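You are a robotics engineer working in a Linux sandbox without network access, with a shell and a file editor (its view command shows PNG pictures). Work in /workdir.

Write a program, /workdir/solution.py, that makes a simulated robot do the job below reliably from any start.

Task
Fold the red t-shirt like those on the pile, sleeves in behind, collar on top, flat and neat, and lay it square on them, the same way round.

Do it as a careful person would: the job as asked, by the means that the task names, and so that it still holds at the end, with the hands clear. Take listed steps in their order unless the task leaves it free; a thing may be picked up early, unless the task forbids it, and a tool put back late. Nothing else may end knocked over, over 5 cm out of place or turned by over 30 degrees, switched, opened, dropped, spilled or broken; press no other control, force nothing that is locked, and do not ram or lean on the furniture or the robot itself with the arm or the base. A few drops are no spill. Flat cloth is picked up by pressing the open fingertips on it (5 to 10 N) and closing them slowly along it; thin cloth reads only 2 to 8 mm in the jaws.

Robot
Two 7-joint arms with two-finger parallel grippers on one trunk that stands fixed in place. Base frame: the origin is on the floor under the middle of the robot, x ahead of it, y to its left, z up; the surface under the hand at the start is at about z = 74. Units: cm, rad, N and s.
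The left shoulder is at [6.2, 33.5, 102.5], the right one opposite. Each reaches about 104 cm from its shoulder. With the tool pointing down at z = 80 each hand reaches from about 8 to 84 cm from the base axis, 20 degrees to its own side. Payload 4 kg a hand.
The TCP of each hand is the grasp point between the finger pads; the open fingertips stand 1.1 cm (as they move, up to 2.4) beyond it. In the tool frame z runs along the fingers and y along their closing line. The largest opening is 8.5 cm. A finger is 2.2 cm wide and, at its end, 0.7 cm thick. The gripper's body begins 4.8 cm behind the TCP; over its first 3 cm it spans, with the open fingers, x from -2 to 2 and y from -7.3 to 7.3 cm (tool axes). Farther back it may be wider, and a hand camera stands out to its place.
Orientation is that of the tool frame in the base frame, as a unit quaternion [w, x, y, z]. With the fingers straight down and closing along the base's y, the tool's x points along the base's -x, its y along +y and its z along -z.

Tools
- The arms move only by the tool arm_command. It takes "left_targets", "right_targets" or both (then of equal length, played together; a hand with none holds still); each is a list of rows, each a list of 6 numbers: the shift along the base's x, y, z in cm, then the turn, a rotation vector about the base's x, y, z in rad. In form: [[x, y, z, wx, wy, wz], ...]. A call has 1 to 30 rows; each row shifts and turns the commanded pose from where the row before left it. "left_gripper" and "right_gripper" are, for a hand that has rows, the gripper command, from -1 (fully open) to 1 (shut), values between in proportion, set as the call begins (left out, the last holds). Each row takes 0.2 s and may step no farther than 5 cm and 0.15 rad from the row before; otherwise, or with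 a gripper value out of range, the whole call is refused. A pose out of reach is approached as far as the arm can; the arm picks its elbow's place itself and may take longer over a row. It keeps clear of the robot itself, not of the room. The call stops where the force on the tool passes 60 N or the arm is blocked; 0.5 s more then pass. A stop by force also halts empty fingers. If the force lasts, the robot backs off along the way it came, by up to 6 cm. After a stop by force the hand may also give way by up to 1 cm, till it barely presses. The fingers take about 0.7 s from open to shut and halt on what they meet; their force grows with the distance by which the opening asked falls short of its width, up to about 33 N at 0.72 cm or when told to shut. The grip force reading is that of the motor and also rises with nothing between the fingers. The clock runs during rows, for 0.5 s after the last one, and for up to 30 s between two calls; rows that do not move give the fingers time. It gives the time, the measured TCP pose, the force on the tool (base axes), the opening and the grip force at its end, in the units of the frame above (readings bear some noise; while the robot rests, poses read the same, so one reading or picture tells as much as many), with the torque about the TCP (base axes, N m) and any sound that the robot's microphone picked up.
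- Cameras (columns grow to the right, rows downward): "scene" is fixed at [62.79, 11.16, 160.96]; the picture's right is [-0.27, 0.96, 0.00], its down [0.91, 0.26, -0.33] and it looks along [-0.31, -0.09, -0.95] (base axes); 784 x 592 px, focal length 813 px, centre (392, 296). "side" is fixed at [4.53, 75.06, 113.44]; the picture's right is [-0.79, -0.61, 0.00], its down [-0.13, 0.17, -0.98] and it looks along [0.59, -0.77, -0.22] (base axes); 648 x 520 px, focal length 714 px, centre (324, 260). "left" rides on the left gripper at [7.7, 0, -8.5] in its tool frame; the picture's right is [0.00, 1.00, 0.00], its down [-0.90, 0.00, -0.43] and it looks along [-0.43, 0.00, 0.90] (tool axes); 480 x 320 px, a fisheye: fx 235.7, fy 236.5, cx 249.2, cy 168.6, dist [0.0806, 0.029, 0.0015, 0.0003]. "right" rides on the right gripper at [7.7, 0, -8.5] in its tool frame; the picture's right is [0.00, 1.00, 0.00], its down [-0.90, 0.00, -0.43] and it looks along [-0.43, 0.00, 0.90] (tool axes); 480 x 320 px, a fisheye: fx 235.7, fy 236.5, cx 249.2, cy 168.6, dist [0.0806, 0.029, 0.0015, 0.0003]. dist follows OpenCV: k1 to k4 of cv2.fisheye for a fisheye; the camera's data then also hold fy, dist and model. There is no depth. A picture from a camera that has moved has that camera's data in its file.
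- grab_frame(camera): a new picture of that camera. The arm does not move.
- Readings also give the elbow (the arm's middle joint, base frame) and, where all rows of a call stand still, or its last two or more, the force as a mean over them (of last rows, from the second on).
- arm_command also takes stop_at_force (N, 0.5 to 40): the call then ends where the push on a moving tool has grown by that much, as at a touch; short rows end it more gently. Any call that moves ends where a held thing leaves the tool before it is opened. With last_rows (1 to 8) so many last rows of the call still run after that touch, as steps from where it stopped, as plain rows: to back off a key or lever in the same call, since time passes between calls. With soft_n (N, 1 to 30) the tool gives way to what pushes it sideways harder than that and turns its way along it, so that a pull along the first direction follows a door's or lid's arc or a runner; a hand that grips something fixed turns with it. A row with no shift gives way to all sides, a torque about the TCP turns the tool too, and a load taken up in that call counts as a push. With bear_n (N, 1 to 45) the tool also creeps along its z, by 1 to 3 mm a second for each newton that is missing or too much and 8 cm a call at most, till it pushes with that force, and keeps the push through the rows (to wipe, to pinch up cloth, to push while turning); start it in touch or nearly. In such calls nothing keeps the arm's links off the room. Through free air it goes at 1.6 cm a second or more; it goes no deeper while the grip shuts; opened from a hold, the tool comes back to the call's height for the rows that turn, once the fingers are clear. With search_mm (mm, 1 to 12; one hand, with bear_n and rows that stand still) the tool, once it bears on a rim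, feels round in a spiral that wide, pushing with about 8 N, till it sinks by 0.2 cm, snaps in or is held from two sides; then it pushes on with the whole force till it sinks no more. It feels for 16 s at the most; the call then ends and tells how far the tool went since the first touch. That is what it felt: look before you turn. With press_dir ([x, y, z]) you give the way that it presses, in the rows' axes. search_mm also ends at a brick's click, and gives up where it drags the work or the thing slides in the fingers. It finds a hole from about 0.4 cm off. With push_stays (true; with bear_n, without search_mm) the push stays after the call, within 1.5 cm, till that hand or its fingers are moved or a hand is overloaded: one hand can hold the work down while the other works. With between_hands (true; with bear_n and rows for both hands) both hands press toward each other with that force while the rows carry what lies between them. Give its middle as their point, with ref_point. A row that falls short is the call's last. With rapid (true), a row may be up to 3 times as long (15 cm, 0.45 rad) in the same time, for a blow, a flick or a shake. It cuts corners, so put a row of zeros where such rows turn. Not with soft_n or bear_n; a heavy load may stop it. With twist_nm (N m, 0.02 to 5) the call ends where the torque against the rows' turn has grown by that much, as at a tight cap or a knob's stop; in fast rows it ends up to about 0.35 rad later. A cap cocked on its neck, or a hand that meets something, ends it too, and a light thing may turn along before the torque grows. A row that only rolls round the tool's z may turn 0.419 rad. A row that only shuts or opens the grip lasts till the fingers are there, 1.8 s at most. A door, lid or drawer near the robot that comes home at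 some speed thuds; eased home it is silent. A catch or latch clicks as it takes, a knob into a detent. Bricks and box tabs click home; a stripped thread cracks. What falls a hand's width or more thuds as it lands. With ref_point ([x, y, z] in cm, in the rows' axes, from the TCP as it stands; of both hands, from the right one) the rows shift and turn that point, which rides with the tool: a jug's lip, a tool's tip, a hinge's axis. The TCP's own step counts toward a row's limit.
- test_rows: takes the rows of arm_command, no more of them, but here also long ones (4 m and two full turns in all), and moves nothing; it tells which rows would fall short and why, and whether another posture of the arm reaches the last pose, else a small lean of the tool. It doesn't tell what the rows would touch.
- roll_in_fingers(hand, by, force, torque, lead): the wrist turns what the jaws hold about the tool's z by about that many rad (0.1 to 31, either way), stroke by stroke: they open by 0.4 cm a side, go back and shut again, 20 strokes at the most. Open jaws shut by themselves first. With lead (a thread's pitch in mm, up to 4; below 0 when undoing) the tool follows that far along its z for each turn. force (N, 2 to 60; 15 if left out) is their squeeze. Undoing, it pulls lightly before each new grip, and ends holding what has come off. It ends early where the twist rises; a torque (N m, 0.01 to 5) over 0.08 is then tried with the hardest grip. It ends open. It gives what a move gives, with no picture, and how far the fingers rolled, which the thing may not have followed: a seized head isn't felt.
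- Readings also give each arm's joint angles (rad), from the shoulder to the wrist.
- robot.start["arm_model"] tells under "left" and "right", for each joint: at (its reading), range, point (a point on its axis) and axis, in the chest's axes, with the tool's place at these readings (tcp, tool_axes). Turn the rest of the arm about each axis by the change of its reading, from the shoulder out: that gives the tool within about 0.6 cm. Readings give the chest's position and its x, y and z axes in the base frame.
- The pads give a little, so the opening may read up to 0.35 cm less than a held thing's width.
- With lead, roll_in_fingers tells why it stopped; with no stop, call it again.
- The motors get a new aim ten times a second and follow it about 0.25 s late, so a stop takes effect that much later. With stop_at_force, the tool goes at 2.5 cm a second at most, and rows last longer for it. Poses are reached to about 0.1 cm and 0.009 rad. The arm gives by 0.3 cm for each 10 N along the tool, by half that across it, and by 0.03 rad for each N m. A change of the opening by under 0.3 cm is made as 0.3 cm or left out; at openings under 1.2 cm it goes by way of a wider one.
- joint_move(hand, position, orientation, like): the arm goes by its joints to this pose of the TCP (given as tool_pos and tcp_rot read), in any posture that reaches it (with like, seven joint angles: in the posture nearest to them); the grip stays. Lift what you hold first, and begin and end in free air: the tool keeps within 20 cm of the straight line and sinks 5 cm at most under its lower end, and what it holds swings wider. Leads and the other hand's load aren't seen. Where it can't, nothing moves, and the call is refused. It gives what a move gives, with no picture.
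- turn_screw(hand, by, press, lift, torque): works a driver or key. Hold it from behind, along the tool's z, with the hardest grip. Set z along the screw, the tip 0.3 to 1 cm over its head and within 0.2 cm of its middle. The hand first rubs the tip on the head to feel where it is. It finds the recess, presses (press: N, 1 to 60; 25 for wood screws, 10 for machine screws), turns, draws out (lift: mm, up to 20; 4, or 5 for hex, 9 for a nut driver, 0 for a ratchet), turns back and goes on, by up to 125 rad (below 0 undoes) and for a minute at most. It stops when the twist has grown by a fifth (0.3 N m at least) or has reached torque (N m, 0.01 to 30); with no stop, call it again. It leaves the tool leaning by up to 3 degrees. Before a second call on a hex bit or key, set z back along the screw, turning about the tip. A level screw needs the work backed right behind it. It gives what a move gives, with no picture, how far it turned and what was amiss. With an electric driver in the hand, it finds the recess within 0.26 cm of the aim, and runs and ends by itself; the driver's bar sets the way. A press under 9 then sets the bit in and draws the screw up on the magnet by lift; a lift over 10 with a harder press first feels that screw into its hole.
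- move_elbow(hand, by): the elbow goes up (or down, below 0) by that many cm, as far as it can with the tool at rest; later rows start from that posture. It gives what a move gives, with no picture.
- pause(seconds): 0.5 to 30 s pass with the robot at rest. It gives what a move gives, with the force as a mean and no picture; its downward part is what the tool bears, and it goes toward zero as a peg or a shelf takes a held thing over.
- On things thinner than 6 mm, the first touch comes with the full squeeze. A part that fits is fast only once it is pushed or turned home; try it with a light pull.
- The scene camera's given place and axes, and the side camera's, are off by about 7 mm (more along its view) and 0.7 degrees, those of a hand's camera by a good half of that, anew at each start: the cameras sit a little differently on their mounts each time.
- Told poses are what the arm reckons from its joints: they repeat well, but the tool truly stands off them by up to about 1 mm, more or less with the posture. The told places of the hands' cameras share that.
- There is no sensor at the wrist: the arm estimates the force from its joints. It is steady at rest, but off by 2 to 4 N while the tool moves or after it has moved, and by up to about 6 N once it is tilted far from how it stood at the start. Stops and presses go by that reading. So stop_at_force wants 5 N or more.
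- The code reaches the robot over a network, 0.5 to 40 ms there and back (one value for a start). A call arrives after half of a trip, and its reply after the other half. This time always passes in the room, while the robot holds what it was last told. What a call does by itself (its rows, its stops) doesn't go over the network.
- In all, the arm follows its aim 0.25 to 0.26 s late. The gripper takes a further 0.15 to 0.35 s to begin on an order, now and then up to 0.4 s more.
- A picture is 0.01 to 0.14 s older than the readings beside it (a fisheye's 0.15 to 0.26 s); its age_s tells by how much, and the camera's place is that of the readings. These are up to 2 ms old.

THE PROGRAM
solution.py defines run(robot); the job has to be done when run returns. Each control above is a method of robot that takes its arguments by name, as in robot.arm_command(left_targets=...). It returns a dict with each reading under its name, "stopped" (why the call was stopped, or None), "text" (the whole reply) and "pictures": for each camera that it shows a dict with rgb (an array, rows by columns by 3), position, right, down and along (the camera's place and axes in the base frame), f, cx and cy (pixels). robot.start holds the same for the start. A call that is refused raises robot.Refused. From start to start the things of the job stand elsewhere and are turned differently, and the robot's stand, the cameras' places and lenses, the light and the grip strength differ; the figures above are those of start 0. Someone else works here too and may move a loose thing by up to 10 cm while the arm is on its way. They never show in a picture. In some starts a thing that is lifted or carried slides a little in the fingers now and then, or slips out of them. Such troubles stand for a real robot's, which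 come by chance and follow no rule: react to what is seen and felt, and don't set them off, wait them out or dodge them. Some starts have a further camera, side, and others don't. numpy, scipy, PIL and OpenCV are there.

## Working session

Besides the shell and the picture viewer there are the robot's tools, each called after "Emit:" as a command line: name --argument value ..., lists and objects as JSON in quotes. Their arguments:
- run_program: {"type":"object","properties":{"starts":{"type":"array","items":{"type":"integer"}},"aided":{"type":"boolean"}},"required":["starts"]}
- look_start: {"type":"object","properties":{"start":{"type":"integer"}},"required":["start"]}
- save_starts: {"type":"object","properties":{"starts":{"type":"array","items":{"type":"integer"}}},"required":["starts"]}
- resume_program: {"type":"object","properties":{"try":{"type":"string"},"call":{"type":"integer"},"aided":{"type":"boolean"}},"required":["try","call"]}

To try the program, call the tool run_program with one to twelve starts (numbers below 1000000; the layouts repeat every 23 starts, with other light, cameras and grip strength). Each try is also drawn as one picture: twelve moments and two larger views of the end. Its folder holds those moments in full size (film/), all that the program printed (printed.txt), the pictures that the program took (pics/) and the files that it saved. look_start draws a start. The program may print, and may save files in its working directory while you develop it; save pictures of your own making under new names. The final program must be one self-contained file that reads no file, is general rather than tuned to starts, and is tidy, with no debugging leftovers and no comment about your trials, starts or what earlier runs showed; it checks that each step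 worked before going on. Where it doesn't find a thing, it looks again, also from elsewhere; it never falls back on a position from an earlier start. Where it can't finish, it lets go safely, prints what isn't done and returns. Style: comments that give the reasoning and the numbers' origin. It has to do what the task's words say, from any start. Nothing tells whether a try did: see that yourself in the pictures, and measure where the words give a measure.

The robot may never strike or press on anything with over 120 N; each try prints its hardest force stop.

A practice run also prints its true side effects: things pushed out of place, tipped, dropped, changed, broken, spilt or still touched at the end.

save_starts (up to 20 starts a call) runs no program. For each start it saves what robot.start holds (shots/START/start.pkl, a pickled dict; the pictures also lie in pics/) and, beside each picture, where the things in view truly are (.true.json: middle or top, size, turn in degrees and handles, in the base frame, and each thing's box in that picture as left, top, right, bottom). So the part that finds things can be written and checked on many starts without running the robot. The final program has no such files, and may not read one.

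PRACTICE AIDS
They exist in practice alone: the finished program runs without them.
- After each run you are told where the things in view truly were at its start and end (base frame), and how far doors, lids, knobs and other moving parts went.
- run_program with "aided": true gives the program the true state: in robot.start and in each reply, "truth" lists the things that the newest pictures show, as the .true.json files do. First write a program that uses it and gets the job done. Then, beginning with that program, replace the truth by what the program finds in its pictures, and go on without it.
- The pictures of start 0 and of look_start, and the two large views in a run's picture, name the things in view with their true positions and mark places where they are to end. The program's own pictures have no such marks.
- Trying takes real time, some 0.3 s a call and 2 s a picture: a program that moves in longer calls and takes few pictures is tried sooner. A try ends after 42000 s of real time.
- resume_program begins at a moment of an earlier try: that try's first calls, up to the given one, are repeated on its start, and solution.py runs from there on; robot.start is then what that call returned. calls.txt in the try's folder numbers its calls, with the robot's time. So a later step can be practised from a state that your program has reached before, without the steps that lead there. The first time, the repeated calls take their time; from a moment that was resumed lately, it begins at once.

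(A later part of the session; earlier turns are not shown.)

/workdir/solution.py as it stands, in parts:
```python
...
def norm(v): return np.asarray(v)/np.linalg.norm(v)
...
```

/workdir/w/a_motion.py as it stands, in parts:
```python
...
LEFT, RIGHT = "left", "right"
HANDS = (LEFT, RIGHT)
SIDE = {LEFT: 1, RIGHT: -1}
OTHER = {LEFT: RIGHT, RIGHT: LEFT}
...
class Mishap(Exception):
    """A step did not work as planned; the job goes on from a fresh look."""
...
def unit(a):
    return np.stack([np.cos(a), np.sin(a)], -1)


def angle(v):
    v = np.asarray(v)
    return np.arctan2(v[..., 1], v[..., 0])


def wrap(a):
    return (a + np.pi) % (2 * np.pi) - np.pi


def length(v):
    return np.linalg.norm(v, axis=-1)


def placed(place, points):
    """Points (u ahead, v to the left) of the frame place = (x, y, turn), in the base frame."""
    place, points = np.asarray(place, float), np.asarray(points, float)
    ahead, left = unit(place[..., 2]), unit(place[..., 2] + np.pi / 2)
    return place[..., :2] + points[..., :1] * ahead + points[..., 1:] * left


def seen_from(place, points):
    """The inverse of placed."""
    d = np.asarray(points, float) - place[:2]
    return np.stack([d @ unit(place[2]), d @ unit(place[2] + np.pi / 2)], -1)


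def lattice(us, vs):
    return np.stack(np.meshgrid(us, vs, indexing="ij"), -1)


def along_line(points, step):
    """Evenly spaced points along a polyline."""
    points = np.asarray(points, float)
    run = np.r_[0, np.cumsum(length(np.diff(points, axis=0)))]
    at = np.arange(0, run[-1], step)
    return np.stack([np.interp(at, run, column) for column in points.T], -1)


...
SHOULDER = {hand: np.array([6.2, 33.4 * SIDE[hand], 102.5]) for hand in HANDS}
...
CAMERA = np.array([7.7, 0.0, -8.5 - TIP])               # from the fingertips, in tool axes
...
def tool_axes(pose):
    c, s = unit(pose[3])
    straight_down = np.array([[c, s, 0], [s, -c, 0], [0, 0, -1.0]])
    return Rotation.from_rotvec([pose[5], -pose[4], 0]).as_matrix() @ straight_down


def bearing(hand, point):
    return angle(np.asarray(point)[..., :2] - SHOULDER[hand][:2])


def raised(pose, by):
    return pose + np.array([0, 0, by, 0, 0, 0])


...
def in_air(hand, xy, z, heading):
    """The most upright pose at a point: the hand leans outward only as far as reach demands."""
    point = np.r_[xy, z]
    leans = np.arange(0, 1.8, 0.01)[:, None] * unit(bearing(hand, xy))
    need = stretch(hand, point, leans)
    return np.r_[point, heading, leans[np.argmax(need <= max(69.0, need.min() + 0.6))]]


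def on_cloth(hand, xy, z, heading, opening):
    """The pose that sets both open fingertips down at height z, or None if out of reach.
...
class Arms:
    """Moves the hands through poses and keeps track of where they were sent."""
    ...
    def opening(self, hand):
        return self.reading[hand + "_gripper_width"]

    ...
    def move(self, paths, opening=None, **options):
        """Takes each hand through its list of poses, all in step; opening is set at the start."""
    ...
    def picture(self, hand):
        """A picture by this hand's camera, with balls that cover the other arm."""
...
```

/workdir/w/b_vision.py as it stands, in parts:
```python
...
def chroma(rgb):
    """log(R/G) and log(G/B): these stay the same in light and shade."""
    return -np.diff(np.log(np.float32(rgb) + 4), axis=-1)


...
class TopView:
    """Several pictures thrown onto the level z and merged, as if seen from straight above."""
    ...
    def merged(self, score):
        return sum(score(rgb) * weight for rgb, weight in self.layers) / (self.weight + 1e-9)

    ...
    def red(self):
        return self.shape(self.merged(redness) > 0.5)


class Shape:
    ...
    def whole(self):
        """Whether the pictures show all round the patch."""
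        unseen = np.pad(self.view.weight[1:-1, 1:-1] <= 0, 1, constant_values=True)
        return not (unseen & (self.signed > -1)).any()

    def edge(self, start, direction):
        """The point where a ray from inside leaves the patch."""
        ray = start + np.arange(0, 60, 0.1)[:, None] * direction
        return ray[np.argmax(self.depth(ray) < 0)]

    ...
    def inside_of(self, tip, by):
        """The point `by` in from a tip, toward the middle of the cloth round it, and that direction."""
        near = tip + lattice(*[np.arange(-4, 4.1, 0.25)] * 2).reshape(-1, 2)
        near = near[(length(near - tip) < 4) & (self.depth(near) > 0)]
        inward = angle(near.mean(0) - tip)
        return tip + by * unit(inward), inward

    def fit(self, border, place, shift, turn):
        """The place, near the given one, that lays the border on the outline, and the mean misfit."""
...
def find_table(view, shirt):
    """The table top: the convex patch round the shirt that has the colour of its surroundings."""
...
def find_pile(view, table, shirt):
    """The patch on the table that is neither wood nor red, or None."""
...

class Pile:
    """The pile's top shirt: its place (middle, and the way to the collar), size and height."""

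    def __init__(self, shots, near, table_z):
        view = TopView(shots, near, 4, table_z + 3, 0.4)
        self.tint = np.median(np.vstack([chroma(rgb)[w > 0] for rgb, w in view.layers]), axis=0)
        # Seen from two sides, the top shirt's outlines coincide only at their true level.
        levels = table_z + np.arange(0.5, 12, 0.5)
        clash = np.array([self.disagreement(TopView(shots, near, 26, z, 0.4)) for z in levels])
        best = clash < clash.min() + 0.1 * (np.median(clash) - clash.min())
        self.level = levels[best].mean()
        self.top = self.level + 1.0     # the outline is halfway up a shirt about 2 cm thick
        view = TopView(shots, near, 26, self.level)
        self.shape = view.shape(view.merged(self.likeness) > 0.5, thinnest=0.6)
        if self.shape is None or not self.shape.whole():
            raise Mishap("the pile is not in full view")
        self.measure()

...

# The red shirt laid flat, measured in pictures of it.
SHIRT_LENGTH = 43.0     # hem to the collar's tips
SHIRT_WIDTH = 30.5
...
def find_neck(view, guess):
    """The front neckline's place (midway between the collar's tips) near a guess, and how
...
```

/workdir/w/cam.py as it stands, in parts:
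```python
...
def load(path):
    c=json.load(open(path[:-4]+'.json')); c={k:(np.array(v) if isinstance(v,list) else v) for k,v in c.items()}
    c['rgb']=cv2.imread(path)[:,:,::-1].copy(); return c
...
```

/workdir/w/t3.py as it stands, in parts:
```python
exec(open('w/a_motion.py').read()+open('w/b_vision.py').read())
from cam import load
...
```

View /workdir/w/s.png

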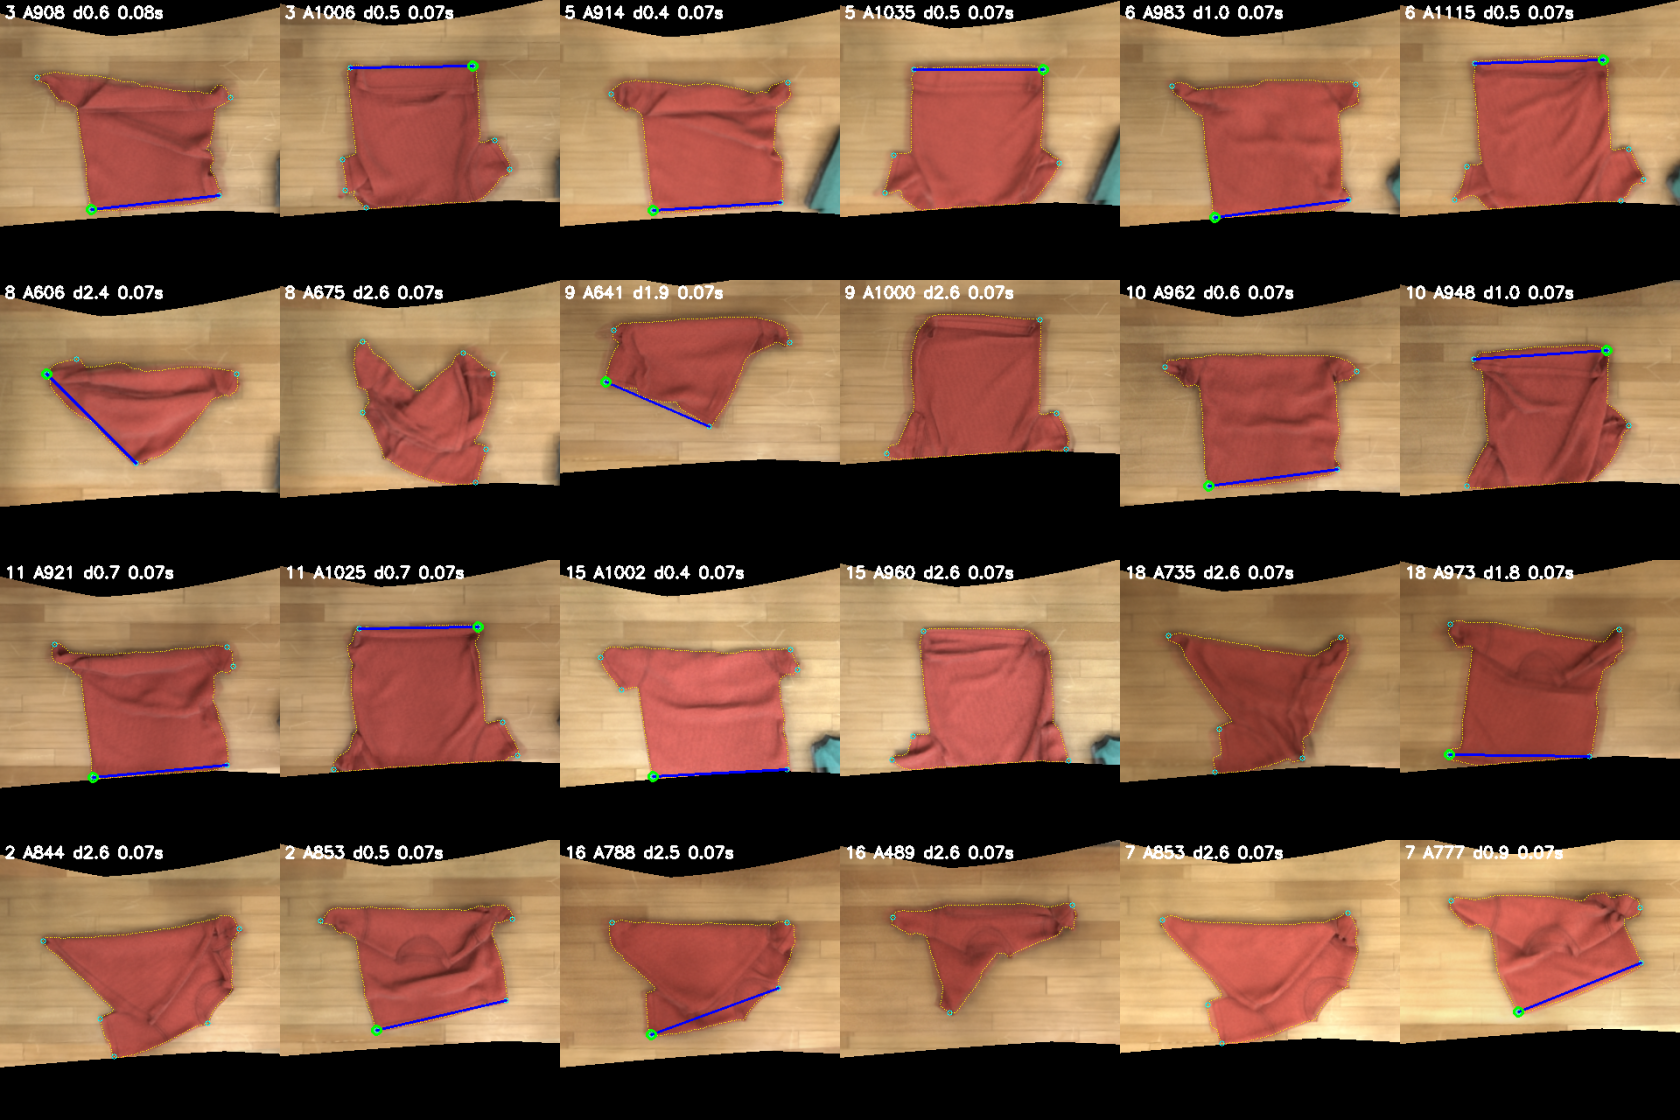

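```bash
cd /workdir; python3 - <<'E'
s=open('w/b_vision.py').read()
a=s.index('class Pile:'); b=s.index('# The red shirt laid flat')
s=s[:a]+'''def folded_outline(long, wide):
    """A folded shirt round its middle. The shoulders slope by 2.2 cm and the neck dips by 1.6."""
    u, v = long / 2, wide / 2
    half = [(-u, 0), (-u, v), (u - 2.2, v), (u - 1.2, 6.2), (u, 5.1), (u - 1.2, 2.8), (u - 1.6, 0)]
    return along_line(half + [(a, -b) for a, b in half[-2::-1]], 0.7)


class Folded:
    """A folded shirt's place (its middle, and the way to its collar) and size."""

    def __init__(self, shape):
        self.shape = shape
        square = np.radians(cv2.minAreaRect(np.float32(shape.outline))[2])
        fits = []
        for turn in square + np.arange(4) * np.pi / 2:
            place = np.r_[shape.middle, wrap(turn)]
            own = seen_from(place, shape.outline)
            place[:2] = placed(place, (own.min(0) + own.max(0)) / 2)
            size = np.ptp(own, axis=0) - (0, 0.4)
            fits.append((*shape.fit(folded_outline(*size), place, 1.0, 0.1), size))
        fits.sort(key=lambda fit: fit[1])
        self.place, self.misfit, (self.long, self.wide) = fits[0]
        self.sure = fits[1][1] / fits[0][1]

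    def distance(self, points):
        """How far points lie outside its box (below 0: inside)."""
        beyond = np.abs(seen_from(self.place, points)) - (self.long / 2, self.wide / 2)
        return length(np.maximum(beyond, 0)) + np.minimum(beyond.max(-1), 0)


'''+s[b:]
open('w/b_vision.py','w').write(s)
E
cat > w/c_job.py <<'E'

# ---------------------------------------------------------------- the job

PINCH_OPENING = 3.0     # gathers a ridge 1.5 cm high, which is enough to carry the shirt
LOOK_HEIGHT = 38.0      # fingertips over the table; a picture then spans 42 cm of it
DRAG = 8.0
FOLD_HEADING = 1
FOLD_LIFT = 14.0
FOLD_OVER = 0.0
LET_GO = 1.3
MID_FORWARD = 0.0


def strain(left, right, z, line=False):
    """How awkward it is to have the hands at these points, z over the table. 0 is easy."""
    cost = 0
    for hand, own, other in ((LEFT, left, right), (RIGHT, right, left)):
        arm = own - SHOULDER[hand][:2]
        reach = length(arm)
        # An upright hand reaches 71 cm. In the air it may lean freely, and then reaches 100.
        cost = cost + (np.maximum(reach - (71 if z < 5 else 84), 0) / 8) ** 2 + (np.maximum(38 - reach, 0) / 5) ** 2
        if line:
            # To pinch along a fold the hand may only lean along it.
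            cost = cost + (np.maximum(reach - 71, 0) * np.sin(angle(other - own) - angle(arm)) / 6) ** 2
        share = np.clip(((other - SHOULDER[hand][:2]) * arm).sum(-1) / reach ** 2, 0, 1)
        gap = length(SHOULDER[hand][:2] + share[..., None] * arm - other)
        # Each hand is 15 cm wide, and has to stay on its own side of the other arm.
        crossed = SIDE[hand] * wrap(bearing(hand, other) - angle(arm)) > 0
        gap = np.where(crossed, -gap, gap)
        cost = cost + (np.maximum(np.minimum(22, 0.9 * length(own - other)) - gap, 0) / 2.5) ** 2
    return cost


def shared_out(points):
    """Gives one of two points to each hand."""
    a, b = points
    return dict(zip(HANDS, (a, b) if strain(a, b, 0) <= strain(b, a, 0) else (b, a)))


class Job:
    def __init__(self, robot):
        self.arms = Arms(robot)
        self.table_z = 74.0
        self.table = self.pile = self.pile_top = self.shirt = None

    # ------------------------------------------------------------ looking

    def parked(self, hand):
        return in_air(hand, SHOULDER[hand][:2] + (26, 0), self.table_z + 34, 0)

    def eye(self, hand, xy, height, target, heading):
        """The pose at xy (or as near as an upright hand gets) whose camera shows the target."""
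        arm = xy - SHOULDER[hand][:2]
        arm = arm * np.clip(length(arm), 26, 88 - height) / length(arm)
        pose = np.r_[SHOULDER[hand][:2] + arm, self.table_z + height, heading, 0, 0]
        for _ in range(3):
            ray = np.r_[target, self.table_z] - pose[:3] - tool_axes(pose) @ CAMERA
            # The middle of what the fingers leave free lies 0.12 rad behind their own direction.
            pose[4:] = unit(angle(ray)) * np.arctan2(length(ray[:2]), -ray[2]) + 0.12 * unit(heading)
        return pose

    def pictures(self, poses, hands=None):
        """Goes to the poses and takes pictures; the last row lets the arms come to rest."""
        self.arms.move({hand: [pose, pose] for hand, pose in poses.items()})
        return [self.arms.picture(hand) for hand in hands or poses]

    def rise(self):
        """Lifts the hands clear of everything on the table."""
        aims = self.arms.aim
        low = [hand for hand in HANDS if aims[hand][2] < self.table_z + 12]
        if low:
            self.arms.move({h: [in_air(h, aims[h][:2], self.table_z + 14, aims[h][3])] for h in low})

    def survey(self):
        """Looks over all that is in reach, more widely if need be. Returns the pile's rough place."""
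        shots = []
        for spread in (0.0, 0.7, -0.5):
            for far in (-8, 22, 62):
                spots = {hand: np.array([38.0, 20 * SIDE[hand]]) for hand in HANDS}
                shots += self.pictures({h: self.eye(h, xy, LOOK_HEIGHT, xy + far * unit(spread * SIDE[h]), spread * SIDE[h])
                                        for h, xy in spots.items()})
            view = TopView(shots, (55, 0), 100, self.table_z, 0.5)
            self.shirt = view.red()
            if self.shirt is not None:
                self.table = find_table(view, self.shirt)
                pile = find_pile(view, self.table, self.shirt)
                if pile is not None:
                    return pile.middle
        raise Mishap("no red shirt or no pile in sight")

    def feel_height(self, xy, start):
        """Touches what lies at xy, coming down from height start, and returns its height."""
        hand = min(HANDS, key=lambda h: length(xy - SHOULDER[h][:2]))
        low = on_cloth(hand, xy, self.table_z, bearing(hand, xy), 0)
        if low is None:
            raise Mishap("the pile is out of reach")
        over = in_air(hand, low[:2], start + 4, low[3])
        low[4:] = over[4:]
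        self.arms.move({hand: [over, raised(over, -4)], OTHER[hand]: [self.parked(OTHER[hand])] * 2}, opening=0)
        try:
            self.arms.move({hand: [raised(low, -3)]}, stop_at_force=6)
        except Mishap:
            touch = self.arms.aim[hand]
            self.arms.move({hand: [raised(touch, 3), in_air(hand, touch[:2], self.table_z + 18, touch[3])]}, opening=PINCH_OPENING)
            return touch[2] - 1.1 * np.sin(length(touch[4:]))
        raise Mishap("felt nothing where the pictures show a surface")

    def views_from_above(self, target, height):
        """Four pictures by the nearer hand. Opposite headings cancel the error of its camera's mount."""
        hand = min(HANDS, key=lambda h: length(target - SHOULDER[h][:2]))
        out, shots = bearing(hand, target), []
        for heading in (out + 1.4, out - 1.4):
            for ahead in (-4, 4):
                xy = target + (ahead - 6) * unit(heading)
                shots += self.pictures({hand: self.eye(hand, xy, height, target + ahead * unit(heading), heading),
                                        OTHER[hand]: self.parked(OTHER[hand])}, [hand])
        return shots

    def look_at_pile(self, near):
        for height in (29, 40):
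            shots = self.views_from_above(near, height)
            # The top shirt's outline lies about 1 cm under its top.
            view = TopView(shots, near, 30, self.pile_top - 1)
            if self.pile is None:
                middle = length(view.xy - near) < 4
                self.pile_tint = np.median(np.vstack([chroma(rgb)[middle & (w > 0)] for rgb, w in view.layers]), 0)
            shape = view.shape(view.merged(self.like_pile) > 0.5, thinnest=0.6)
            if shape is not None and shape.whole():
                self.pile = Folded(shape)
                return
            near = near if shape is None else shape.middle
        raise Mishap("the pile is not in full view")

    def like_pile(self, rgb):
        return np.clip(1.5 - length(chroma(rgb) - self.pile_tint) / 0.28, 0, 1)

    def look_at_shirt(self, near, spread=9.0):
        """Both cameras look at the shirt till its whole outline is seen."""
        self.rise()
        for attempt in range(3):
            spots = {h: near - 10 * unit(bearing(h, near)) + (0, 8 * SIDE[h]) for h in HANDS}
            shots = []
            for ahead in (spread, -spread):
                headings = {h: bearing(h, near) / 2 for h in HANDS}
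                shots += self.pictures({h: self.eye(h, spots[h], LOOK_HEIGHT, near + ahead * unit(headings[h]), headings[h])
                                        for h in HANDS})
            shirt = TopView(shots, near, 40, self.table_z + 0.4).red()
            if shirt is not None and shirt.whole():
                self.shirt = shirt
                return shirt
            if shirt is None:
                self.survey()
            near, spread = (shirt or self.shirt).middle, spread + 5
        raise Mishap("the shirt is not in full view")

    def get_bearings(self):
        near = self.survey()
        spots = lattice(np.arange(30, 70, 2), np.arange(-50, 50, 2)).reshape(-1, 2)
        bare = np.minimum(np.minimum(self.table.depth(spots), -self.shirt.depth(spots)), length(spots - near) - 16)
        reach = np.min([length(spots - SHOULDER[hand][:2]) for hand in HANDS], 0)
        self.table_z = self.feel_height(spots[np.argmax(np.minimum(bare, 12) - np.abs(reach - 50) / 10)], self.table_z + 4)
        self.pile_top = self.feel_height(near, self.table_z + 12)
        self.look_at_pile(near)

    # ------------------------------------------------------------ planning

    def best_place(self, cloth, grips, most_turn=1.4):
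        """Where to lay the shirt so that its outline `cloth` stays on bare table and the hands can
        take all the grips: (left point, right point, height, whether it is a fold line)."""
        places = np.stack(np.meshgrid(np.arange(34, 86, 2.0), np.arange(-60, 61, 2.0),
                                      np.arange(-most_turn, most_turn + 0.01, 0.1)), -1).reshape(-1, 3)
        cost = 0.3 * np.abs(places[:, 2])
        for point in along_line(cloth + cloth[:1], 7):
            spot = placed(places, point)
            room = np.minimum(self.table.depth(spot), self.pile.distance(spot) - 1)
            cost += (np.maximum(5 - room, 0) / 2.5) ** 2
        for left, right, z, line in grips:
            a, b = placed(places, left), placed(places, right)
            cost += np.minimum(strain(a, b, z, line), strain(b, a, z, line)) if line else strain(a, b, z)
        self.plan_cost = cost.min()
        return places[np.argmin(cost)]

    # ------------------------------------------------------------ handling cloth

    def check_unmoved(self, hand, point):
        """A last look from close by: the cloth round the point must lie as the shirt was seen."""
        view = TopView([self.arms.picture(hand)], point, 6, self.table_z + 0.4)
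        seen = (view.weight > 0) & (length(view.xy - point) < 5.5)
        depth = self.shirt.depth(view.xy)
        wrong = np.where(view.merged(redness) > 0.5, depth < -1.5, depth > 1.5)
        self.wrong = wrong[seen].sum() / max(seen.sum(), 1)
        if self.wrong > 0.15:
            raise Mishap("the shirt has been moved")

    def pinch(self, grips, thickness=0.1, hover=7.0):
        """Pinches the cloth at {hand: (point, heading)}; a free hand goes out of the way."""
        poses = {h: on_cloth(h, xy, self.table_z + thickness, heading, PINCH_OPENING) for h, (xy, heading) in grips.items()}
        if any(pose is None for pose in poses.values()):
            raise Mishap("the cloth is out of reach")
        over = {h: in_air(h, pose[:2], pose[2] + hover, pose[3]) for h, pose in poses.items()}
        self.arms.move({h: [over[h]] for h in poses}, opening=PINCH_OPENING)
        for hand, (xy, _) in grips.items():
            self.check_unmoved(hand, xy)
        self.arms.move({h: [raised(pose, 2.5), raised(pose, 0.6), pose] for h, pose in poses.items()})
        # Tiny rows keep the tips on the table while the fingers shut.
        self.arms.move({h: [pose + (0.05 * k, 0, 0.02 * k, 0, 0, 0) for k in (1, 2, 1, 0)] for h, pose in poses.items()}, opening=0)
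        self.check_held(poses)
        return poses

    def check_held(self, hands):
        for hand in hands:
            if self.arms.opening(hand) < 0.08:
                raise Mishap("the %s hand holds no cloth" % hand)

    def carried(self, stations):
        """Paths for both hands through stations (left point, right point, height over the table).
        The hands turn with the line between them, so the cloth is not twisted."""
        aims = self.arms.aim
        here = np.r_[aims[LEFT][:3], aims[RIGHT][:3]]
        line, turned = angle(here[:2] - here[3:5]), 0.0
        paths = {hand: [] for hand in HANDS}
        for left, right, height in stations:
            there = np.r_[left, self.table_z + height, right, self.table_z + height]
            count = int(length((there - here).reshape(2, 3)).max() / 4.3) + 1
            spans = np.linspace(length(here[:2] - here[3:5]), length(left - right), count + 1)[1:]
            for points, span in zip(np.linspace(here, there, count + 1)[1:].reshape(-1, 2, 3), spans):
                turned += wrap(angle(points[0] - points[1]) - line - turned)
                for hand, point in zip(HANDS, points):
                    xy = points[:, :2].mean(0) + SIDE[hand] * span / 2 * unit(line + turned)
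                    paths[hand].append(in_air(hand, xy, point[2], aims[hand][3] + turned))
            here = there
        for hand in HANDS:
            # A leaning hand's lower finger must not scrape when it opens.
            paths[hand][-1][2] += 1.2 * np.sin(length(paths[hand][-1][4:]))
        return paths

    def carry(self, stations):
        self.arms.move(self.carried(stations))
        self.check_held(HANDS)

    def let_go(self):
        aims = self.arms.aim
        self.arms.move({h: [aims[h], raised(aims[h], 2.5), in_air(h, aims[h][:2], max(aims[h][2] + 9, self.table_z + 14), aims[h][3])]
                        for h in HANDS}, opening=PINCH_OPENING + 0.5)

    def span(self):
        return length(self.arms.aim[LEFT][:3] - self.arms.aim[RIGHT][:3])

    @staticmethod
    def across(place, u, span, height):
        """A station with the hands side by side, u along the frame `place`."""
        return placed(place, (u, span / 2)), placed(place, (u, -span / 2)), height

    def halfway(self, station, share, span, height):
        """A station part of the way from where the hands are to another one."""
        left, right = (self.arms.aim[h][:2] * (1 - share) + point * share for h, point in zip(HANDS, station))
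        return self.across(np.r_[(left + right) / 2, angle(left - right) - np.pi / 2], 0, span, height)

    # ------------------------------------------------------------ opening the heap

    def draw_out(self, tip, place):
        """One hand lifts the shirt by a tip and draws it out along the table; the other takes its far
        end. Both hands then hold corners of the shirt. Returns the hand that took the tip."""
        point, inward = self.shirt.inside_of(tip, 2.2)
        hand = LEFT if on_cloth(LEFT, point, self.table_z, inward, PINCH_OPENING) is not None else RIGHT
        other, side = OTHER[hand], SIDE[hand]
        self.arms.move({other: [self.parked(other)]})
        heading = self.pinch({hand: (point, inward)}, hover=11)[hand][3]
        # Hanging by a corner the shirt is up to 47 cm long.
        stops = [(point, 22), (placed(place, (-10, -22 * side)), 47), (placed(place, (-10, 14 * side)), 10)]
        headings = np.linspace(heading, place[2], 3)
        path = [raised(self.arms.aim[hand], 3)] + [in_air(hand, xy, self.table_z + z, a) for (xy, z), a in zip(stops, headings)]
        self.arms.move({hand: path})
        end = placed(place, (-10, -17 * side))
        out = bearing(other, end)
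        shots = self.pictures({hand: in_air(hand, placed(place, (-10, 21 * side)), self.table_z + 10, place[2]),
                               other: self.eye(other, end - 7 * unit(out), 24, end, out)}, [other])
        self.check_held([hand])
        self.shirt = TopView(shots, end, 26, self.table_z + 0.4).red()
        if self.shirt is None:
            raise Mishap("the shirt's far end is not in sight")
        tip = self.shirt.outline[np.argmax(length(self.shirt.outline - self.arms.aim[hand][:2]))]
        self.pinch({other: self.shirt.inside_of(tip, 1.8)})
        return hand

    def lay_by_corners(self, place):
        """Lifts the shirt by the two corners in hand and lays it down away from the robot."""
        span = min(self.span() + 0.5, 41)
        top = self.across(place, -19, span, 36)
        self.carry([self.halfway(top, 0.3, span - 2, 18), top])
        self.carry([self.across(place, 11, span, 6), self.across(place, 16, span, 1.5)])
        held = {hand: self.arms.aim[hand][:2] for hand in HANDS}
        self.let_go()
        self.look_at_shirt(place[:2])
        return held

    def open_out(self, tip):
        """Spreads the shirt by two of its corners till its hem lies free, and returns the hem."""
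        place = self.best_place([(-20, -22), (18, -24), (18, 24), (-20, 22)],
                                [((16, 20), (16, -20), 0, False), ((-10, 14), (-10, -14), 0, False),
                                 ((-19, 20), (-19, -20), 36, False)], most_turn=0.9)
        anchor = self.draw_out(tip, place)
        for attempt in range(3):
            if attempt:
                # The second corner was no sleeve: try the one farthest from the first corner instead.
                corners = self.shirt.outline[self.shirt.corners()]
                fresh = corners[np.min([length(corners - point) for point in held.values()], 0) > 10]
                if not len(fresh):
                    break
                tips = {anchor: corners[np.argmin(length(corners - held[anchor]))],
                        OTHER[anchor]: fresh[np.argmax(length(fresh - held[anchor]))]}
                if strain(tips[LEFT], tips[RIGHT], 0) > 20:
                    break
                self.pinch({hand: self.shirt.inside_of(point, 1.8) for hand, point in tips.items()})
            held = self.lay_by_corners(place)
            hem = find_hem(self.shirt, place[2])
            if hem is not None:
                return hem
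        raise Mishap("the hem did not come free")

    def outermost_tip(self):
        """The corner that sticks out most; of about equal ones the nearest to the pile, so that the
        shirt is drawn away from it."""
        corners = self.shirt.outline[self.shirt.corners(0.4)]
        out = length(corners - self.shirt.middle)
        corners = corners[out > out.max() - 1.5]
        return corners[np.argmin(self.pile.distance(corners))]

    # ------------------------------------------------------------ laying flat

    def lay_by_hem(self, hem):
        """Hangs the shirt by its hem and lays it toward the robot. Returns the place of its middle."""
        half = SHIRT_LENGTH / 2
        toward_collar = angle(hem[0] - hem[1]) - np.pi / 2
        folds = [((half - 4, v), (1.5 - half, v), 0, True) for v in (9, -9)]
        place = self.best_place([(-half, -16), (0, -17), (10, -24), (half + DRAG / 2, -9), (half + DRAG / 2, 9), (10, 24), (0, 17), (-half, 16)],
                                folds + [((-20, 13.5), (-20, -13.5), 0, False), ((-1, 8), (-1, -8), 0, False),
                                         ((20 + DRAG, 13.5), (20 + DRAG, -13.5), 42, False)])
        grips = {}
        for hand, corner in zip(HANDS, hem):
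            grips[hand] = (self.shirt.inside_of(corner, 2.4)[0], toward_collar + np.pi / 2 * HEM_HEADING)
        self.pinch(grips)
        span = self.span() + np.clip((27 - self.span()) / 2, 0, 1)
        top = self.across(place, 20 + DRAG, span, 42.5)
        self.carry([self.halfway(top, 0.02, span - 0.5, 3), self.halfway(top, 0.5, span - 0.5, 28), top])
        self.carry([self.across(place, -16.5, span, 3.5), self.across(place, -20, span, LET_GO)])
        self.let_go()
        self.look_at_shirt(place[:2])
        return place

    def measure_flat(self, place):
        """Finds hem and neck of the shirt that lies at about this place."""
        half, shirt = SHIRT_LENGTH / 2, self.shirt
        side = [(-half, 0), (-half, SHIRT_WIDTH / 2), (2, SHIRT_WIDTH / 2)]
        top = [(half - 3.7, 12), (half - 1.2, 6.4), (half, 5.3), (half - 1.6, 0)]
        border = np.vstack([along_line(np.array(part) * (1, s), 1.2) for part in (side, top) for s in (1, -1)])
        place, misfit = shirt.fit(border, place, 6, 0.25)
        neck = placed(place, (half - 3, 0))
        hand = min(HANDS, key=lambda h: length(neck - SHOULDER[h][:2]))
        out = bearing(hand, neck)
        eye = self.eye(hand, neck - 7 * unit(out), 12, neck, out)
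        close = TopView(self.pictures({hand: eye, OTHER[hand]: self.parked(OTHER[hand])}, [hand]), neck, 13, self.table_z + 0.4, 0.1)
        neck, front = find_neck(close, np.r_[placed(place, (half, 0)), place[2]])
        ahead, left = unit(place[2]), unit(place[2] + np.pi / 2)
        sides = np.array([[shirt.edge(p, s * left) for s in (1, -1)] for p in placed(place, lattice(np.arange(-17, 1, 2), [0])[:, 0])])
        widths = length(sides[:, 0] - sides[:, 1])
        hem = shirt.edge(sides[:3].mean((0, 1)), -ahead)
        own = seen_from(place, shirt.outline)
        corners = [shirt.outline[np.argmax(own @ (-1, s))] for s in (1, -1)]
        self.flat = dict(misfit=misfit, front=front, neck_off=seen_from(place, neck[:2]) - (half, 0), widths=widths.round(1), long=length(neck[:2] - hem))
        self.close = close
        if front < 4:
            neck = placed(place, (half, 0))
        return hem, neck[:2], corners, (widths.min() > 27 and misfit < 0.8)

    # ------------------------------------------------------------ folding

    def fold_under(self, ends, outward):
        """Pinches both ends of a fold line and lifts it till all beyond it hangs free. Drawn back
        outward and down, the shirt lays that part under itself."""
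        ends = shared_out(ends)
        line = angle(ends[LEFT] - ends[RIGHT])
        poses = self.pinch({h: (xy, line if FOLD_HEADING else bearing(h, xy)) for h, xy in ends.items()})
        stations = [(*(ends[h] + out * outward for h in HANDS), z)
                    for out, z in ((-1, 2.5), (1 - FOLD_LIFT, FOLD_LIFT), (FOLD_OVER - 1.5, LET_GO + 1.5))]
        paths = self.carried(stations)
        for hand in HANDS:
            paths[hand].append(poses[hand] + np.r_[FOLD_OVER * outward, LET_GO, 0, 0, 0])
        self.arms.move(paths)
        self.check_held(HANDS)
        self.let_go()

    def fold_sides(self, hem, neck):
        """Folds both sides, with their sleeves, in behind. Returns the place of the strip's middle."""
        place = np.r_[(hem + neck) / 2, angle(neck - hem)]
        half, wide = length(neck - hem) / 2, self.pile.wide + 0.5
        line = wide / 2
        for side in (1, -1):
            ahead, outward = unit(place[2]), side * unit(place[2] + np.pi / 2)
            middle = placed(place, (0, side * line))
            ends = [self.shirt.edge(middle, s * ahead) - 1.7 * s * ahead for s in (1, -1)]
            self.fold_under(ends, outward)
            shirt = self.look_at_shirt(place[:2])
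            border = np.vstack([along_line([(half - 4, side * line), (-half, side * line), (-half, -side * 8)], 1),
                                along_line([(half - 2.2, 8), (half, 5.3), (half - 1.6, 0), (half, -5.3), (half - 2.2, -8)], 1)])
            place, misfit = shirt.fit(border, place, 4, 0.15)
            self.flat = dict(misfit=misfit)
        return place

    def lay_on_pile(self, place):
        """Pinches the strip at its waist, so that both halves hang back to back, and lays them on the pile."""
        self.look_at_pile(self.pile.place[:2])
        shirt, pile = self.shirt, self.pile
        ahead, left = unit(place[2]), unit(place[2] + np.pi / 2)
        own = seen_from(place, shirt.outline)
        upper = pile.long + 0.5
        waist = placed(place, (own[:, 0].max() - upper, 0))
        edges = [shirt.edge(waist, s * left) for s in (1, -1)]
        self.flat = dict(long=np.ptp(own[:, 0]), wide=length(edges[0] - edges[1]))
        grips = {h: (edge - 1.7 * SIDE[h] * left, place[2] + SIDE[h] * np.pi / 2) for h, edge in zip(HANDS, edges)}
        poses = {h: on_cloth(h, xy, self.table_z, heading, PINCH_OPENING) for h, (xy, heading) in grips.items()}
        self.pinch(grips, thickness=0.3)
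        span, top = self.span(), self.pile_top - self.table_z
        here = np.r_[(edges[0] + edges[1]) / 2, place[2]]
        far = self.across(pile.place, pile.long / 2 + 1.5, span, top + upper + 1)
        self.carry([self.across(here, 0.1 * MID_FORWARD, span, 3), self.across(here, MID_FORWARD, span, upper + top + 1), far])
        near = -pile.long / 2
        self.carry([self.across(pile.place, pile.long / 2 + 1, span, top + upper - 3),
                    self.across(pile.place, near + 3.5, span, top + 3.5), self.across(pile.place, near + 1, span, top + LET_GO + 0.7)])
        self.let_go()

    def look_at_result(self):
        shots = self.views_from_above(self.pile.place[:2], 32)
        shape = TopView(shots, self.pile.place[:2], 30, self.pile_top + 0.8).red()
        if shape is not None:
            self.shirt = shape
            own = seen_from(self.pile.place, shape.outline)
            self.flat = dict(lo=own.min(0), hi=own.max(0), pile=(self.pile.long / 2, self.pile.wide / 2), area=shape.area)

    def attempt(self):
        self.look_at_shirt(self.shirt.middle)
        hem = find_hem(self.shirt)
        if hem is None or strain(*hem, 0) > 20:
            hem = self.open_out(self.outermost_tip())
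        for _ in range(2):
            place = self.lay_by_hem(hem)
            hem_middle, neck, hem, flat = self.measure_flat(place)
            if flat:
                break
        place = self.fold_sides(hem_middle, neck)
        self.lay_on_pile(place)
        self.look_at_result()


HEM_HEADING = 1


def run(robot):
    job = Job(robot)
    job.get_bearings()
    for _ in range(5):
        try:
            job.attempt()
            return
        except Mishap as mishap:
            print("starting again:", mishap)
            job.let_go()
E
cat > w/x_log.py <<'E'

# ======== development logging
import time, traceback, json
_log=open('log.txt','a'); _n=[0]; _truth={}; _t0=time.time()
def LOG(*a):
    _log.write(' '.join(str(np.round(x,2).tolist()) if isinstance(x,(np.ndarray,float,np.floating)) else str(x) for x in a)+'\n'); _log.flush()
def DRAW(name,view,shape=None,pts=(),lines=()):
    im=sum(rgb*w[...,None] for rgb,w in view.layers)/(view.weight[...,None]+1e-9)
    im=np.ascontiguousarray(np.uint8(im)[::-1,::-1,::-1]); n=im.shape[0]
    px=lambda p: tuple(int(round(v)) for v in (n-1-(np.asarray(p)[:2]-view.origin)/view.cell)[::-1])
    for sh in ([] if shape is None else shape if isinstance(shape,list) else [shape]):
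        for p in sh.outline[::2]: cv2.circle(im,px(p),0,(0,255,255),-1)
    for p in pts: cv2.circle(im,px(p),3,(255,0,0),1)
    for l in lines:
        for p in l: cv2.circle(im,px(p),0,(255,255,255),-1)
    _n[0]+=1; cv2.imwrite('d%02d_%s.png'%(_n[0],name),im)
def _wrap(cls,name,before=None,after=None):
    f=getattr(cls,name)
    def g(self,*a,**k):
        if before: before(self,*a,**k)
        r=f(self,*a,**k)
        if after: after(self,r,*a,**k)
        return r
    setattr(cls,name,g)
def _red():
    t=_truth.get('red'); return '' if not t else 'TRUTH c%s n%s open %s top %s'%(t['own_corners'],t['neck'],t['lies_open'],t['top_z'])
def _fl(s): LOG('   =',*[x for k,v in s.flat.items() for x in (k,np.array(v))])
for _m in ('survey','draw_out','lay_by_corners','lay_by_hem','fold_under','lay_on_pile','look_at_result','let_go'):
    _wrap(Job,_m,before=(lambda m:lambda s,*a,**k:LOG('##',m,'t',s.arms.reading['time'],'real',round(time.time()-_t0)))(_m))
_wrap(Job,'survey',after=lambda s,r:DRAW('survey',s.table.view,[s.table,s.shirt],[r]))
_wrap(Job,'feel_height',after=lambda s,r,*a:LOG('height',r,a[0]))
def _pile(s,r,*a):
    p=s.pile; t=_truth.get('teal'); DRAW('pile',p.shape.view,p.shape,lines=[placed(p.place,folded_outline(p.long,p.wide))])
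    LOG('pile',p.place,p.long,p.wide,'misfit',p.misfit,'sure',p.sure,*(('err',seen_from(np.r_[t['centre'][:2],np.radians(t['yaw']+90)],p.place[:2]),np.degrees(wrap(p.place[2]-np.radians(t['yaw']+90)))) if t else ()))
_wrap(Job,'look_at_pile',after=_pile)
_wrap(Job,'look_at_shirt',after=lambda s,r,*a,**k:(DRAW('shirt',r.view,r),LOG('shirt area',r.area,_red())))
_wrap(Job,'best_place',after=lambda s,r,*a,**k:LOG('place',r,'cost',s.plan_cost))
_wrap(Job,'pinch',before=lambda s,g,**k:(DRAW('pinch',s.shirt.view,s.shirt,[p for p,_ in g.values()]),LOG('pinch',*[x for h,(p,a) in g.items() for x in (h,p,a)],_red())))
_wrap(Job,'check_unmoved',after=lambda s,r,*a:LOG('   unmoved',s.wrong))
_wrap(Job,'measure_flat',after=lambda s,r,*a:(_fl(s),LOG('   flat',r[3],'hem',r[0],'neck',r[1],_red()),DRAW('neck',s.close,pts=[r[1]])))
_wrap(Job,'fold_sides',after=lambda s,r,*a:_fl(s))
_wrap(Job,'lay_on_pile',after=lambda s,r,*a:_fl(s))
_wrap(Job,'look_at_result',after=lambda s,r:(_fl(s),LOG(json.dumps(_truth)),DRAW('result',s.shirt.view,s.shirt,lines=[placed(s.pile.place,folded_outline(s.pile.long,s.pile.wide))])))
_fh=find_hem
def find_hem(*a):
    r=_fh(*a); LOG('hem',None if r is None else np.array(r),'doubt',find_hem.doubt); return r
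class _Late(BaseException): pass
class _Spy:
    def __init__(s,robot): s.r=robot; s.start=robot.start; s.Refused=robot.Refused; s.t=robot.start['time']; s.see(robot.start)
    def see(s,r):
        for t in r.get('truth',[]) or []:
            for k in ('red','teal','grey'):
                if k+' t-shirt' in t['name']: _truth[k]=t
    def grab_frame(s,**a):
        r=s.r.grab_frame(**a); s.see(r); return r
    def __getattr__(s,n): return getattr(s.r,n)
    def arm_command(s,**a):
        if time.time()>DEADLINE: raise _Late()
        t=time.time(); r=s.r.arm_command(**a); hs=[h for h in HANDS if h+'_targets' in a]
        LOG(f"  t={r['time']} dt={r['time']-s.t:.1f} rows={len(a[hs[0]+'_targets'])} real={time.time()-t:.0f}",r['stopped'] or '',*[f"{h[0].upper()} {r[h+'_tool_pos']} F{r[h+'_force']} w={r[h+'_gripper_width']} g={r[h+'_gripper_force']}" for h in hs])
        s.t=r['time']
        for l in r['text'].split('\n'):
            if l and not any(l.startswith(x) for x in ('time','left_','right_','chest','left joints','right joints')): LOG('      !',l)
        return r
_run=run
def run(robot):
    try:
        spy=_Spy(robot); main(spy)
    except _Late: LOG('LATE'); print('LATE')
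    except Exception: LOG(traceback.format_exc()); print(traceback.format_exc()[-400:])
    LOG('END real',round(time.time()-_t0))
def main(robot): _run(robot)
E
cat > w/build.sh <<'E'
#!/bin/bash
# build.sh minutes extra-files...
m=$1; shift
cd /workdir/w; cat a_motion.py b_vision.py c_job.py x_log.py "$@" > /workdir/solution.py
echo "DEADLINE=$(( $(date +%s) + m*60 ))" >> /workdir/solution.py
E
cat > w/x_survey.py <<'E'
def main(robot):
    job=Job(robot); job.get_bearings(); job.look_at_shirt(job.shirt.middle)
    tip=job.outermost_tip(); p,a=job.shirt.inside_of(tip,2.2); DRAW('tip',job.shirt.view,job.shirt,[tip,p])
    LOG('tip',tip,p,a,'to s2',length(p-_truth['red']['own_corners'][3][:2]),'left reaches',on_cloth(LEFT,p,74,a,3))
    import pickle; pickle.dump(dict(hull=job.table.outline,pile=job.pile.place,heap=job.shirt.outline,truth=_truth),open('scene.pkl','wb'))
E
w/build.sh 15 x_survey.py; cat > w/mock2.py <<'E'
"""stand-in robot with a drawn scene, for catching coding, reach and clearance errors"""
import pickle,json,sys,os,numpy as np,cv2,runpy
from scipy.spatial.transform import Rotation as Rot
SH={'left':np.array([6.2,33.4,102.5]),'right':np.array([6.2,-33.4,102.5])}
U=lambda a:np.array([np.cos(a),np.sin(a)])
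def pl(p,pts): pts=np.array(pts,float); return p[:2]+pts[:,:1]*U(p[2])+pts[:,1:]*U(p[2]+np.pi/2)
def sym(h): return h+[(a,-b) for a,b in h[::-1]]
FLAT=sym([(-21.5,0),(-21.5,15.3),(3.5,15.3),(2.5,19.5),(9.8,23),(17.3,13),(20.3,6.4),(21.5,5.3),(19.9,0)])
PILE=sym([(-11,0),(-11,8.9),(8.8,8.9),(9.8,6.2),(11,5.1),(9.4,0)])
cc,rr=np.meshgrid(np.arange(480.),np.arange(320.)); a=(cc-249.2)/235.7; b=(rr-168.6)/236.5; td=np.hypot(a,b)+1e-9
T=np.linspace(0,1.4,500); th=np.interp(td,T*(1+.0806*T**2+.029*T**4+.0015*T**6+.0003*T**8),T)
RAY=np.dstack([np.sin(th)*a/td,np.sin(th)*b/td,np.cos(th)])
def segd(a,b,c,d):
    t=np.linspace(0,1,12)[:,None]; return np.linalg.norm((a+(b-a)*t)[:,None]-(c+(d-c)*t)[None],axis=-1).min()
class Robot:
    class Refused(Exception): pass
    def __init__(s,n):
        s.start=pickle.load(open(f'/workdir/shots/{n}/start.pkl','rb')); s.r=dict(s.start); s.r['text']='time'; s.g={'left':8.5,'right':8.5}
        f=f'/workdir/w/scenes/{n}.pkl'
        if os.path.exists(f): d=pickle.load(open(f,'rb')); s.hull,s.pile,s.red=d['hull'],d['pile'],d['heap']
        else: s.hull=np.array([(27,-73),(97,-73),(97,63),(27,63)]); s.pile=np.array([47.5,-30.7,-.03]); s.red=pl(np.array([51,-1,0.]),[(10,-10),(3,12),(-11,3),(-6,-8)])
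        s.stage=0; s.worst={}; s.shut={}; s.awake=0; s.last=-9; s.start['truth']=s.truth(); s.pose=None
    def truth(s): return [dict(name='red t-shirt',own_corners=[[0,0,0]]*4,neck=[0,0,0],lies_open=0,top_z=0)]
    def note(s,k,v):
        if v>s.worst.get(k,(-1e9,))[0]: s.worst[k]=(round(float(v),2),s.stage,s.r['time'])
    def limbs(s,h,p,M):
        z=M.as_matrix()[:,2]; w=p-30.95*z; d=w-SH[h]; L=np.linalg.norm(d); s.note('stretch',L); s.note('-near',-L)
        a=np.arccos(np.clip((L*L+31.45**2-42.1**2)/(2*L*31.45),-1,1)); u=d/L; v=np.array([0,0,1.])-u*u[2]; v/=np.linalg.norm(v)
        fore=u*np.cos(a)-v*np.sin(a); s.note('j6',np.arccos(fore@z))
        for q in ((7.7+2,0,-8.5),(0,6.5,-5.5),(0,-6.5,-5.5)):
            q=p+M.apply(q); s.note('-low',74-q[2])
        c=p+M.apply((8,0,-9)); hull=np.float32(s.hull)
        for q in (c,p):
            if q[0]>60 or q[1]>45: s.note('outside',-cv2.pointPolygonTest(hull,(float(q[0]),float(q[1])),True))
        return [(p-4*z,w),(w,w-31.45*fore),(p-9*z,c-M.apply((3,0,0)))]
    def arm_command(s,**a):
        r=dict(s.r); r['stopped']=None; P={}; hs=[h for h in SH if h+'_targets' in a]; n=len(a[hs[0]+'_targets']); json.dumps(a)
        for h in SH: q=r[h+'_tcp_rot']; P[h]=[np.array(r[h+'_tool_pos'],float),Rot.from_quat(q[1:]+q[:1])]
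        opened=[]
        for h in hs:
            assert len(a[h+'_targets'])==n<=30
            if h+'_gripper' in a:
                assert -1<=a[h+'_gripper']<=1; w=(1-a[h+'_gripper'])*4.25
                if w==0 and P[h][0][2]<82: s.shut[h]=P[h][0][:2]+2.4*P[h][1].apply((0,0,1))[:2]
                elif w>0 and h in s.shut: opened.append(h)
                r[h+'_gripper_width']=w if w>0 else .3
        if len(opened)==2: s.released({h:P[h][0][:2]+2.4*P[h][1].apply((0,0,1))[:2] for h in SH})
        for h in opened: del s.shut[h]
        for i in range(n):
            for h in hs:
                w=a[h+'_targets'][i]; k=3 if a.get('rapid') else 1; assert np.linalg.norm(w[:3])<=5*k and np.linalg.norm(w[3:])<=.15*k
                P[h]=[P[h][0]+w[:3],Rot.from_rotvec(w[3:])*P[h][1]]
                if 'stop_at_force' in a:
                    top=78.2 if np.linalg.norm(P[h][0][:2]-s.pile[:2])<9 else 74
                    if P[h][0][2]<top+2.4: P[h][0][2]=top+2.4; r['stopped']='touch'
            A,B=(s.limbs(h,*P[h]) for h in SH); s.note('-gap',-min(segd(*x,*y) for x in A for y in B))
            if r['stopped']: break
        for h in SH:
            q=P[h][1].as_quat().tolist(); r[h+'_tool_pos']=P[h][0].tolist(); r[h+'_tcp_rot']=q[3:]+q[:3]; r[h+'_elbow']=s.limbs(h,*P[h])[1][1].tolist()
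        if len(s.shut)==1 and s.stage==0:
            h=next(iter(s.shut)); p=P[h][0][:2]; d=p-np.array(s.r[h+'_tool_pos'][:2])
            if 84<P[h][0][2]<88 and 4<np.linalg.norm(d)<12: s.red=pl(np.r_[p,np.arctan2(d[1],d[0])],[(0,0),(-30,7),(-42,2),(-30,-7)])
        dt=.5+.2*n; r['time']=round(r['time']+dt,1)
        if s.shut: s.last=r['time']; s.awake+=dt
        s.r=r; return r
    def released(s,P):
        m=(P['left']+P['right'])/2; d=P['left']-P['right']; t=np.arctan2(d[1],d[0])-np.pi/2; s.stage+=1; s.awake+=2.5
        if s.stage==1: s.red=pl(np.r_[m,t],sym([(2,0),(2,22),(-4,16),(-27,15),(-27,0)]))
        if s.stage==2: s.pose=np.r_[m+19.8*U(t),t]; s.local=np.array(FLAT); s.red=pl(s.pose,s.local)
        if s.stage in (3,4):
            v=(m-s.pose[:2])@U(s.pose[2]+np.pi/2); s.local[:,1]=np.minimum(s.local[:,1],v) if v>0 else np.maximum(s.local[:,1],v); s.red=pl(s.pose,s.local)
        if s.stage==5: s.red=pl(np.r_[m+10*U(t),t],PILE)
    def grab_frame(s,camera):
        h=camera; q=s.r[h+'_tcp_rot']; M=Rot.from_quat(q[1:]+q[:1]); pos=s.r[h+'_tool_pos']+M.apply((7.7,0,-8.5))
        ax=M.apply([(0,1,0),(-.903,0,-.43),(-.43,0,.903)]); ray=RAY@ax; im=np.full((320,480,3),(150,145,130),np.uint8)
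        for poly,z,col in ((s.hull,74,(200,160,110)),(pl(s.pile,PILE),77.2,(60,140,130)),(s.red,79 if s.stage>=5 else 74.4,(170,65,60))):
            m=np.zeros((2400,2400),np.uint8); cv2.fillPoly(m,[np.int32(np.array(poly)*10+1200)],1)
            t=(z-pos[2])/np.minimum(ray[...,2],-1e-3); xy=np.int32(np.clip((pos[:2]+ray[...,:2]*t[...,None])*10+1200,0,2399)); im[m[xy[...,1],xy[...,0]]>0]=col
        im=np.uint8(np.clip(im+np.random.randn(320,480,3)*3,0,255))
        return {'truth':s.truth(),'pictures':{h:dict(rgb=im,position=pos.tolist(),right=ax[0].tolist(),down=ax[1].tolist(),along=ax[2].tolist(),f=235.7,fy=236.5,cx=249.2,cy=168.6,dist=[.0806,.029,.0015,.0003],model='fisheye')}}
if __name__=='__main__':
    for n in sys.argv[1:]:
        d=f'/tmp/mock/{n}'; os.system(f'rm -rf {d}; mkdir -p {d}'); os.chdir(d)
        r=Robot(int(n)); runpy.run_path('/workdir/solution.py')['run'](r); print(n,'stage',r.stage,'t',r.r['time'],'awake',round(r.awake),r.worst,flush=True)
E
python3 w/mock2.py 3; cut -c1-170 /tmp/mock/3/log.txt | grep -v "^  t="
```

```text
3 stage 0 t 31.7 awake 0 {'stretch': (59.4, 0, 0.0), '-near': (-29.21, 0, 8.5), 'j6': (1.84, 0, 0.0), '-low': (-7.9, 0, 11.0), '-gap': (-30.89, 0, 30.4), 'outside': (-24.26, 0, 8.5)}
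## survey t 0.0 real 0
height 74.0 [56, 38]
height 78.2 [47.25, -31.45]
pile [47.53, -30.74, -0.03] 21.64 17.34 misfit 0.18 sure 1.69
shirt area 269.96 TRUTH c[[0, 0, 0], [0, 0, 0], [0, 0, 0], [0, 0, 0]] n[0, 0, 0] open 0 top 0
tip [60.35, -10.66] [58.76, -9.13] 2.37 to s2 59.47 left reaches [58.76, -9.13, 73.86, -0.77, 0.0, -0.0]
END real 1
```

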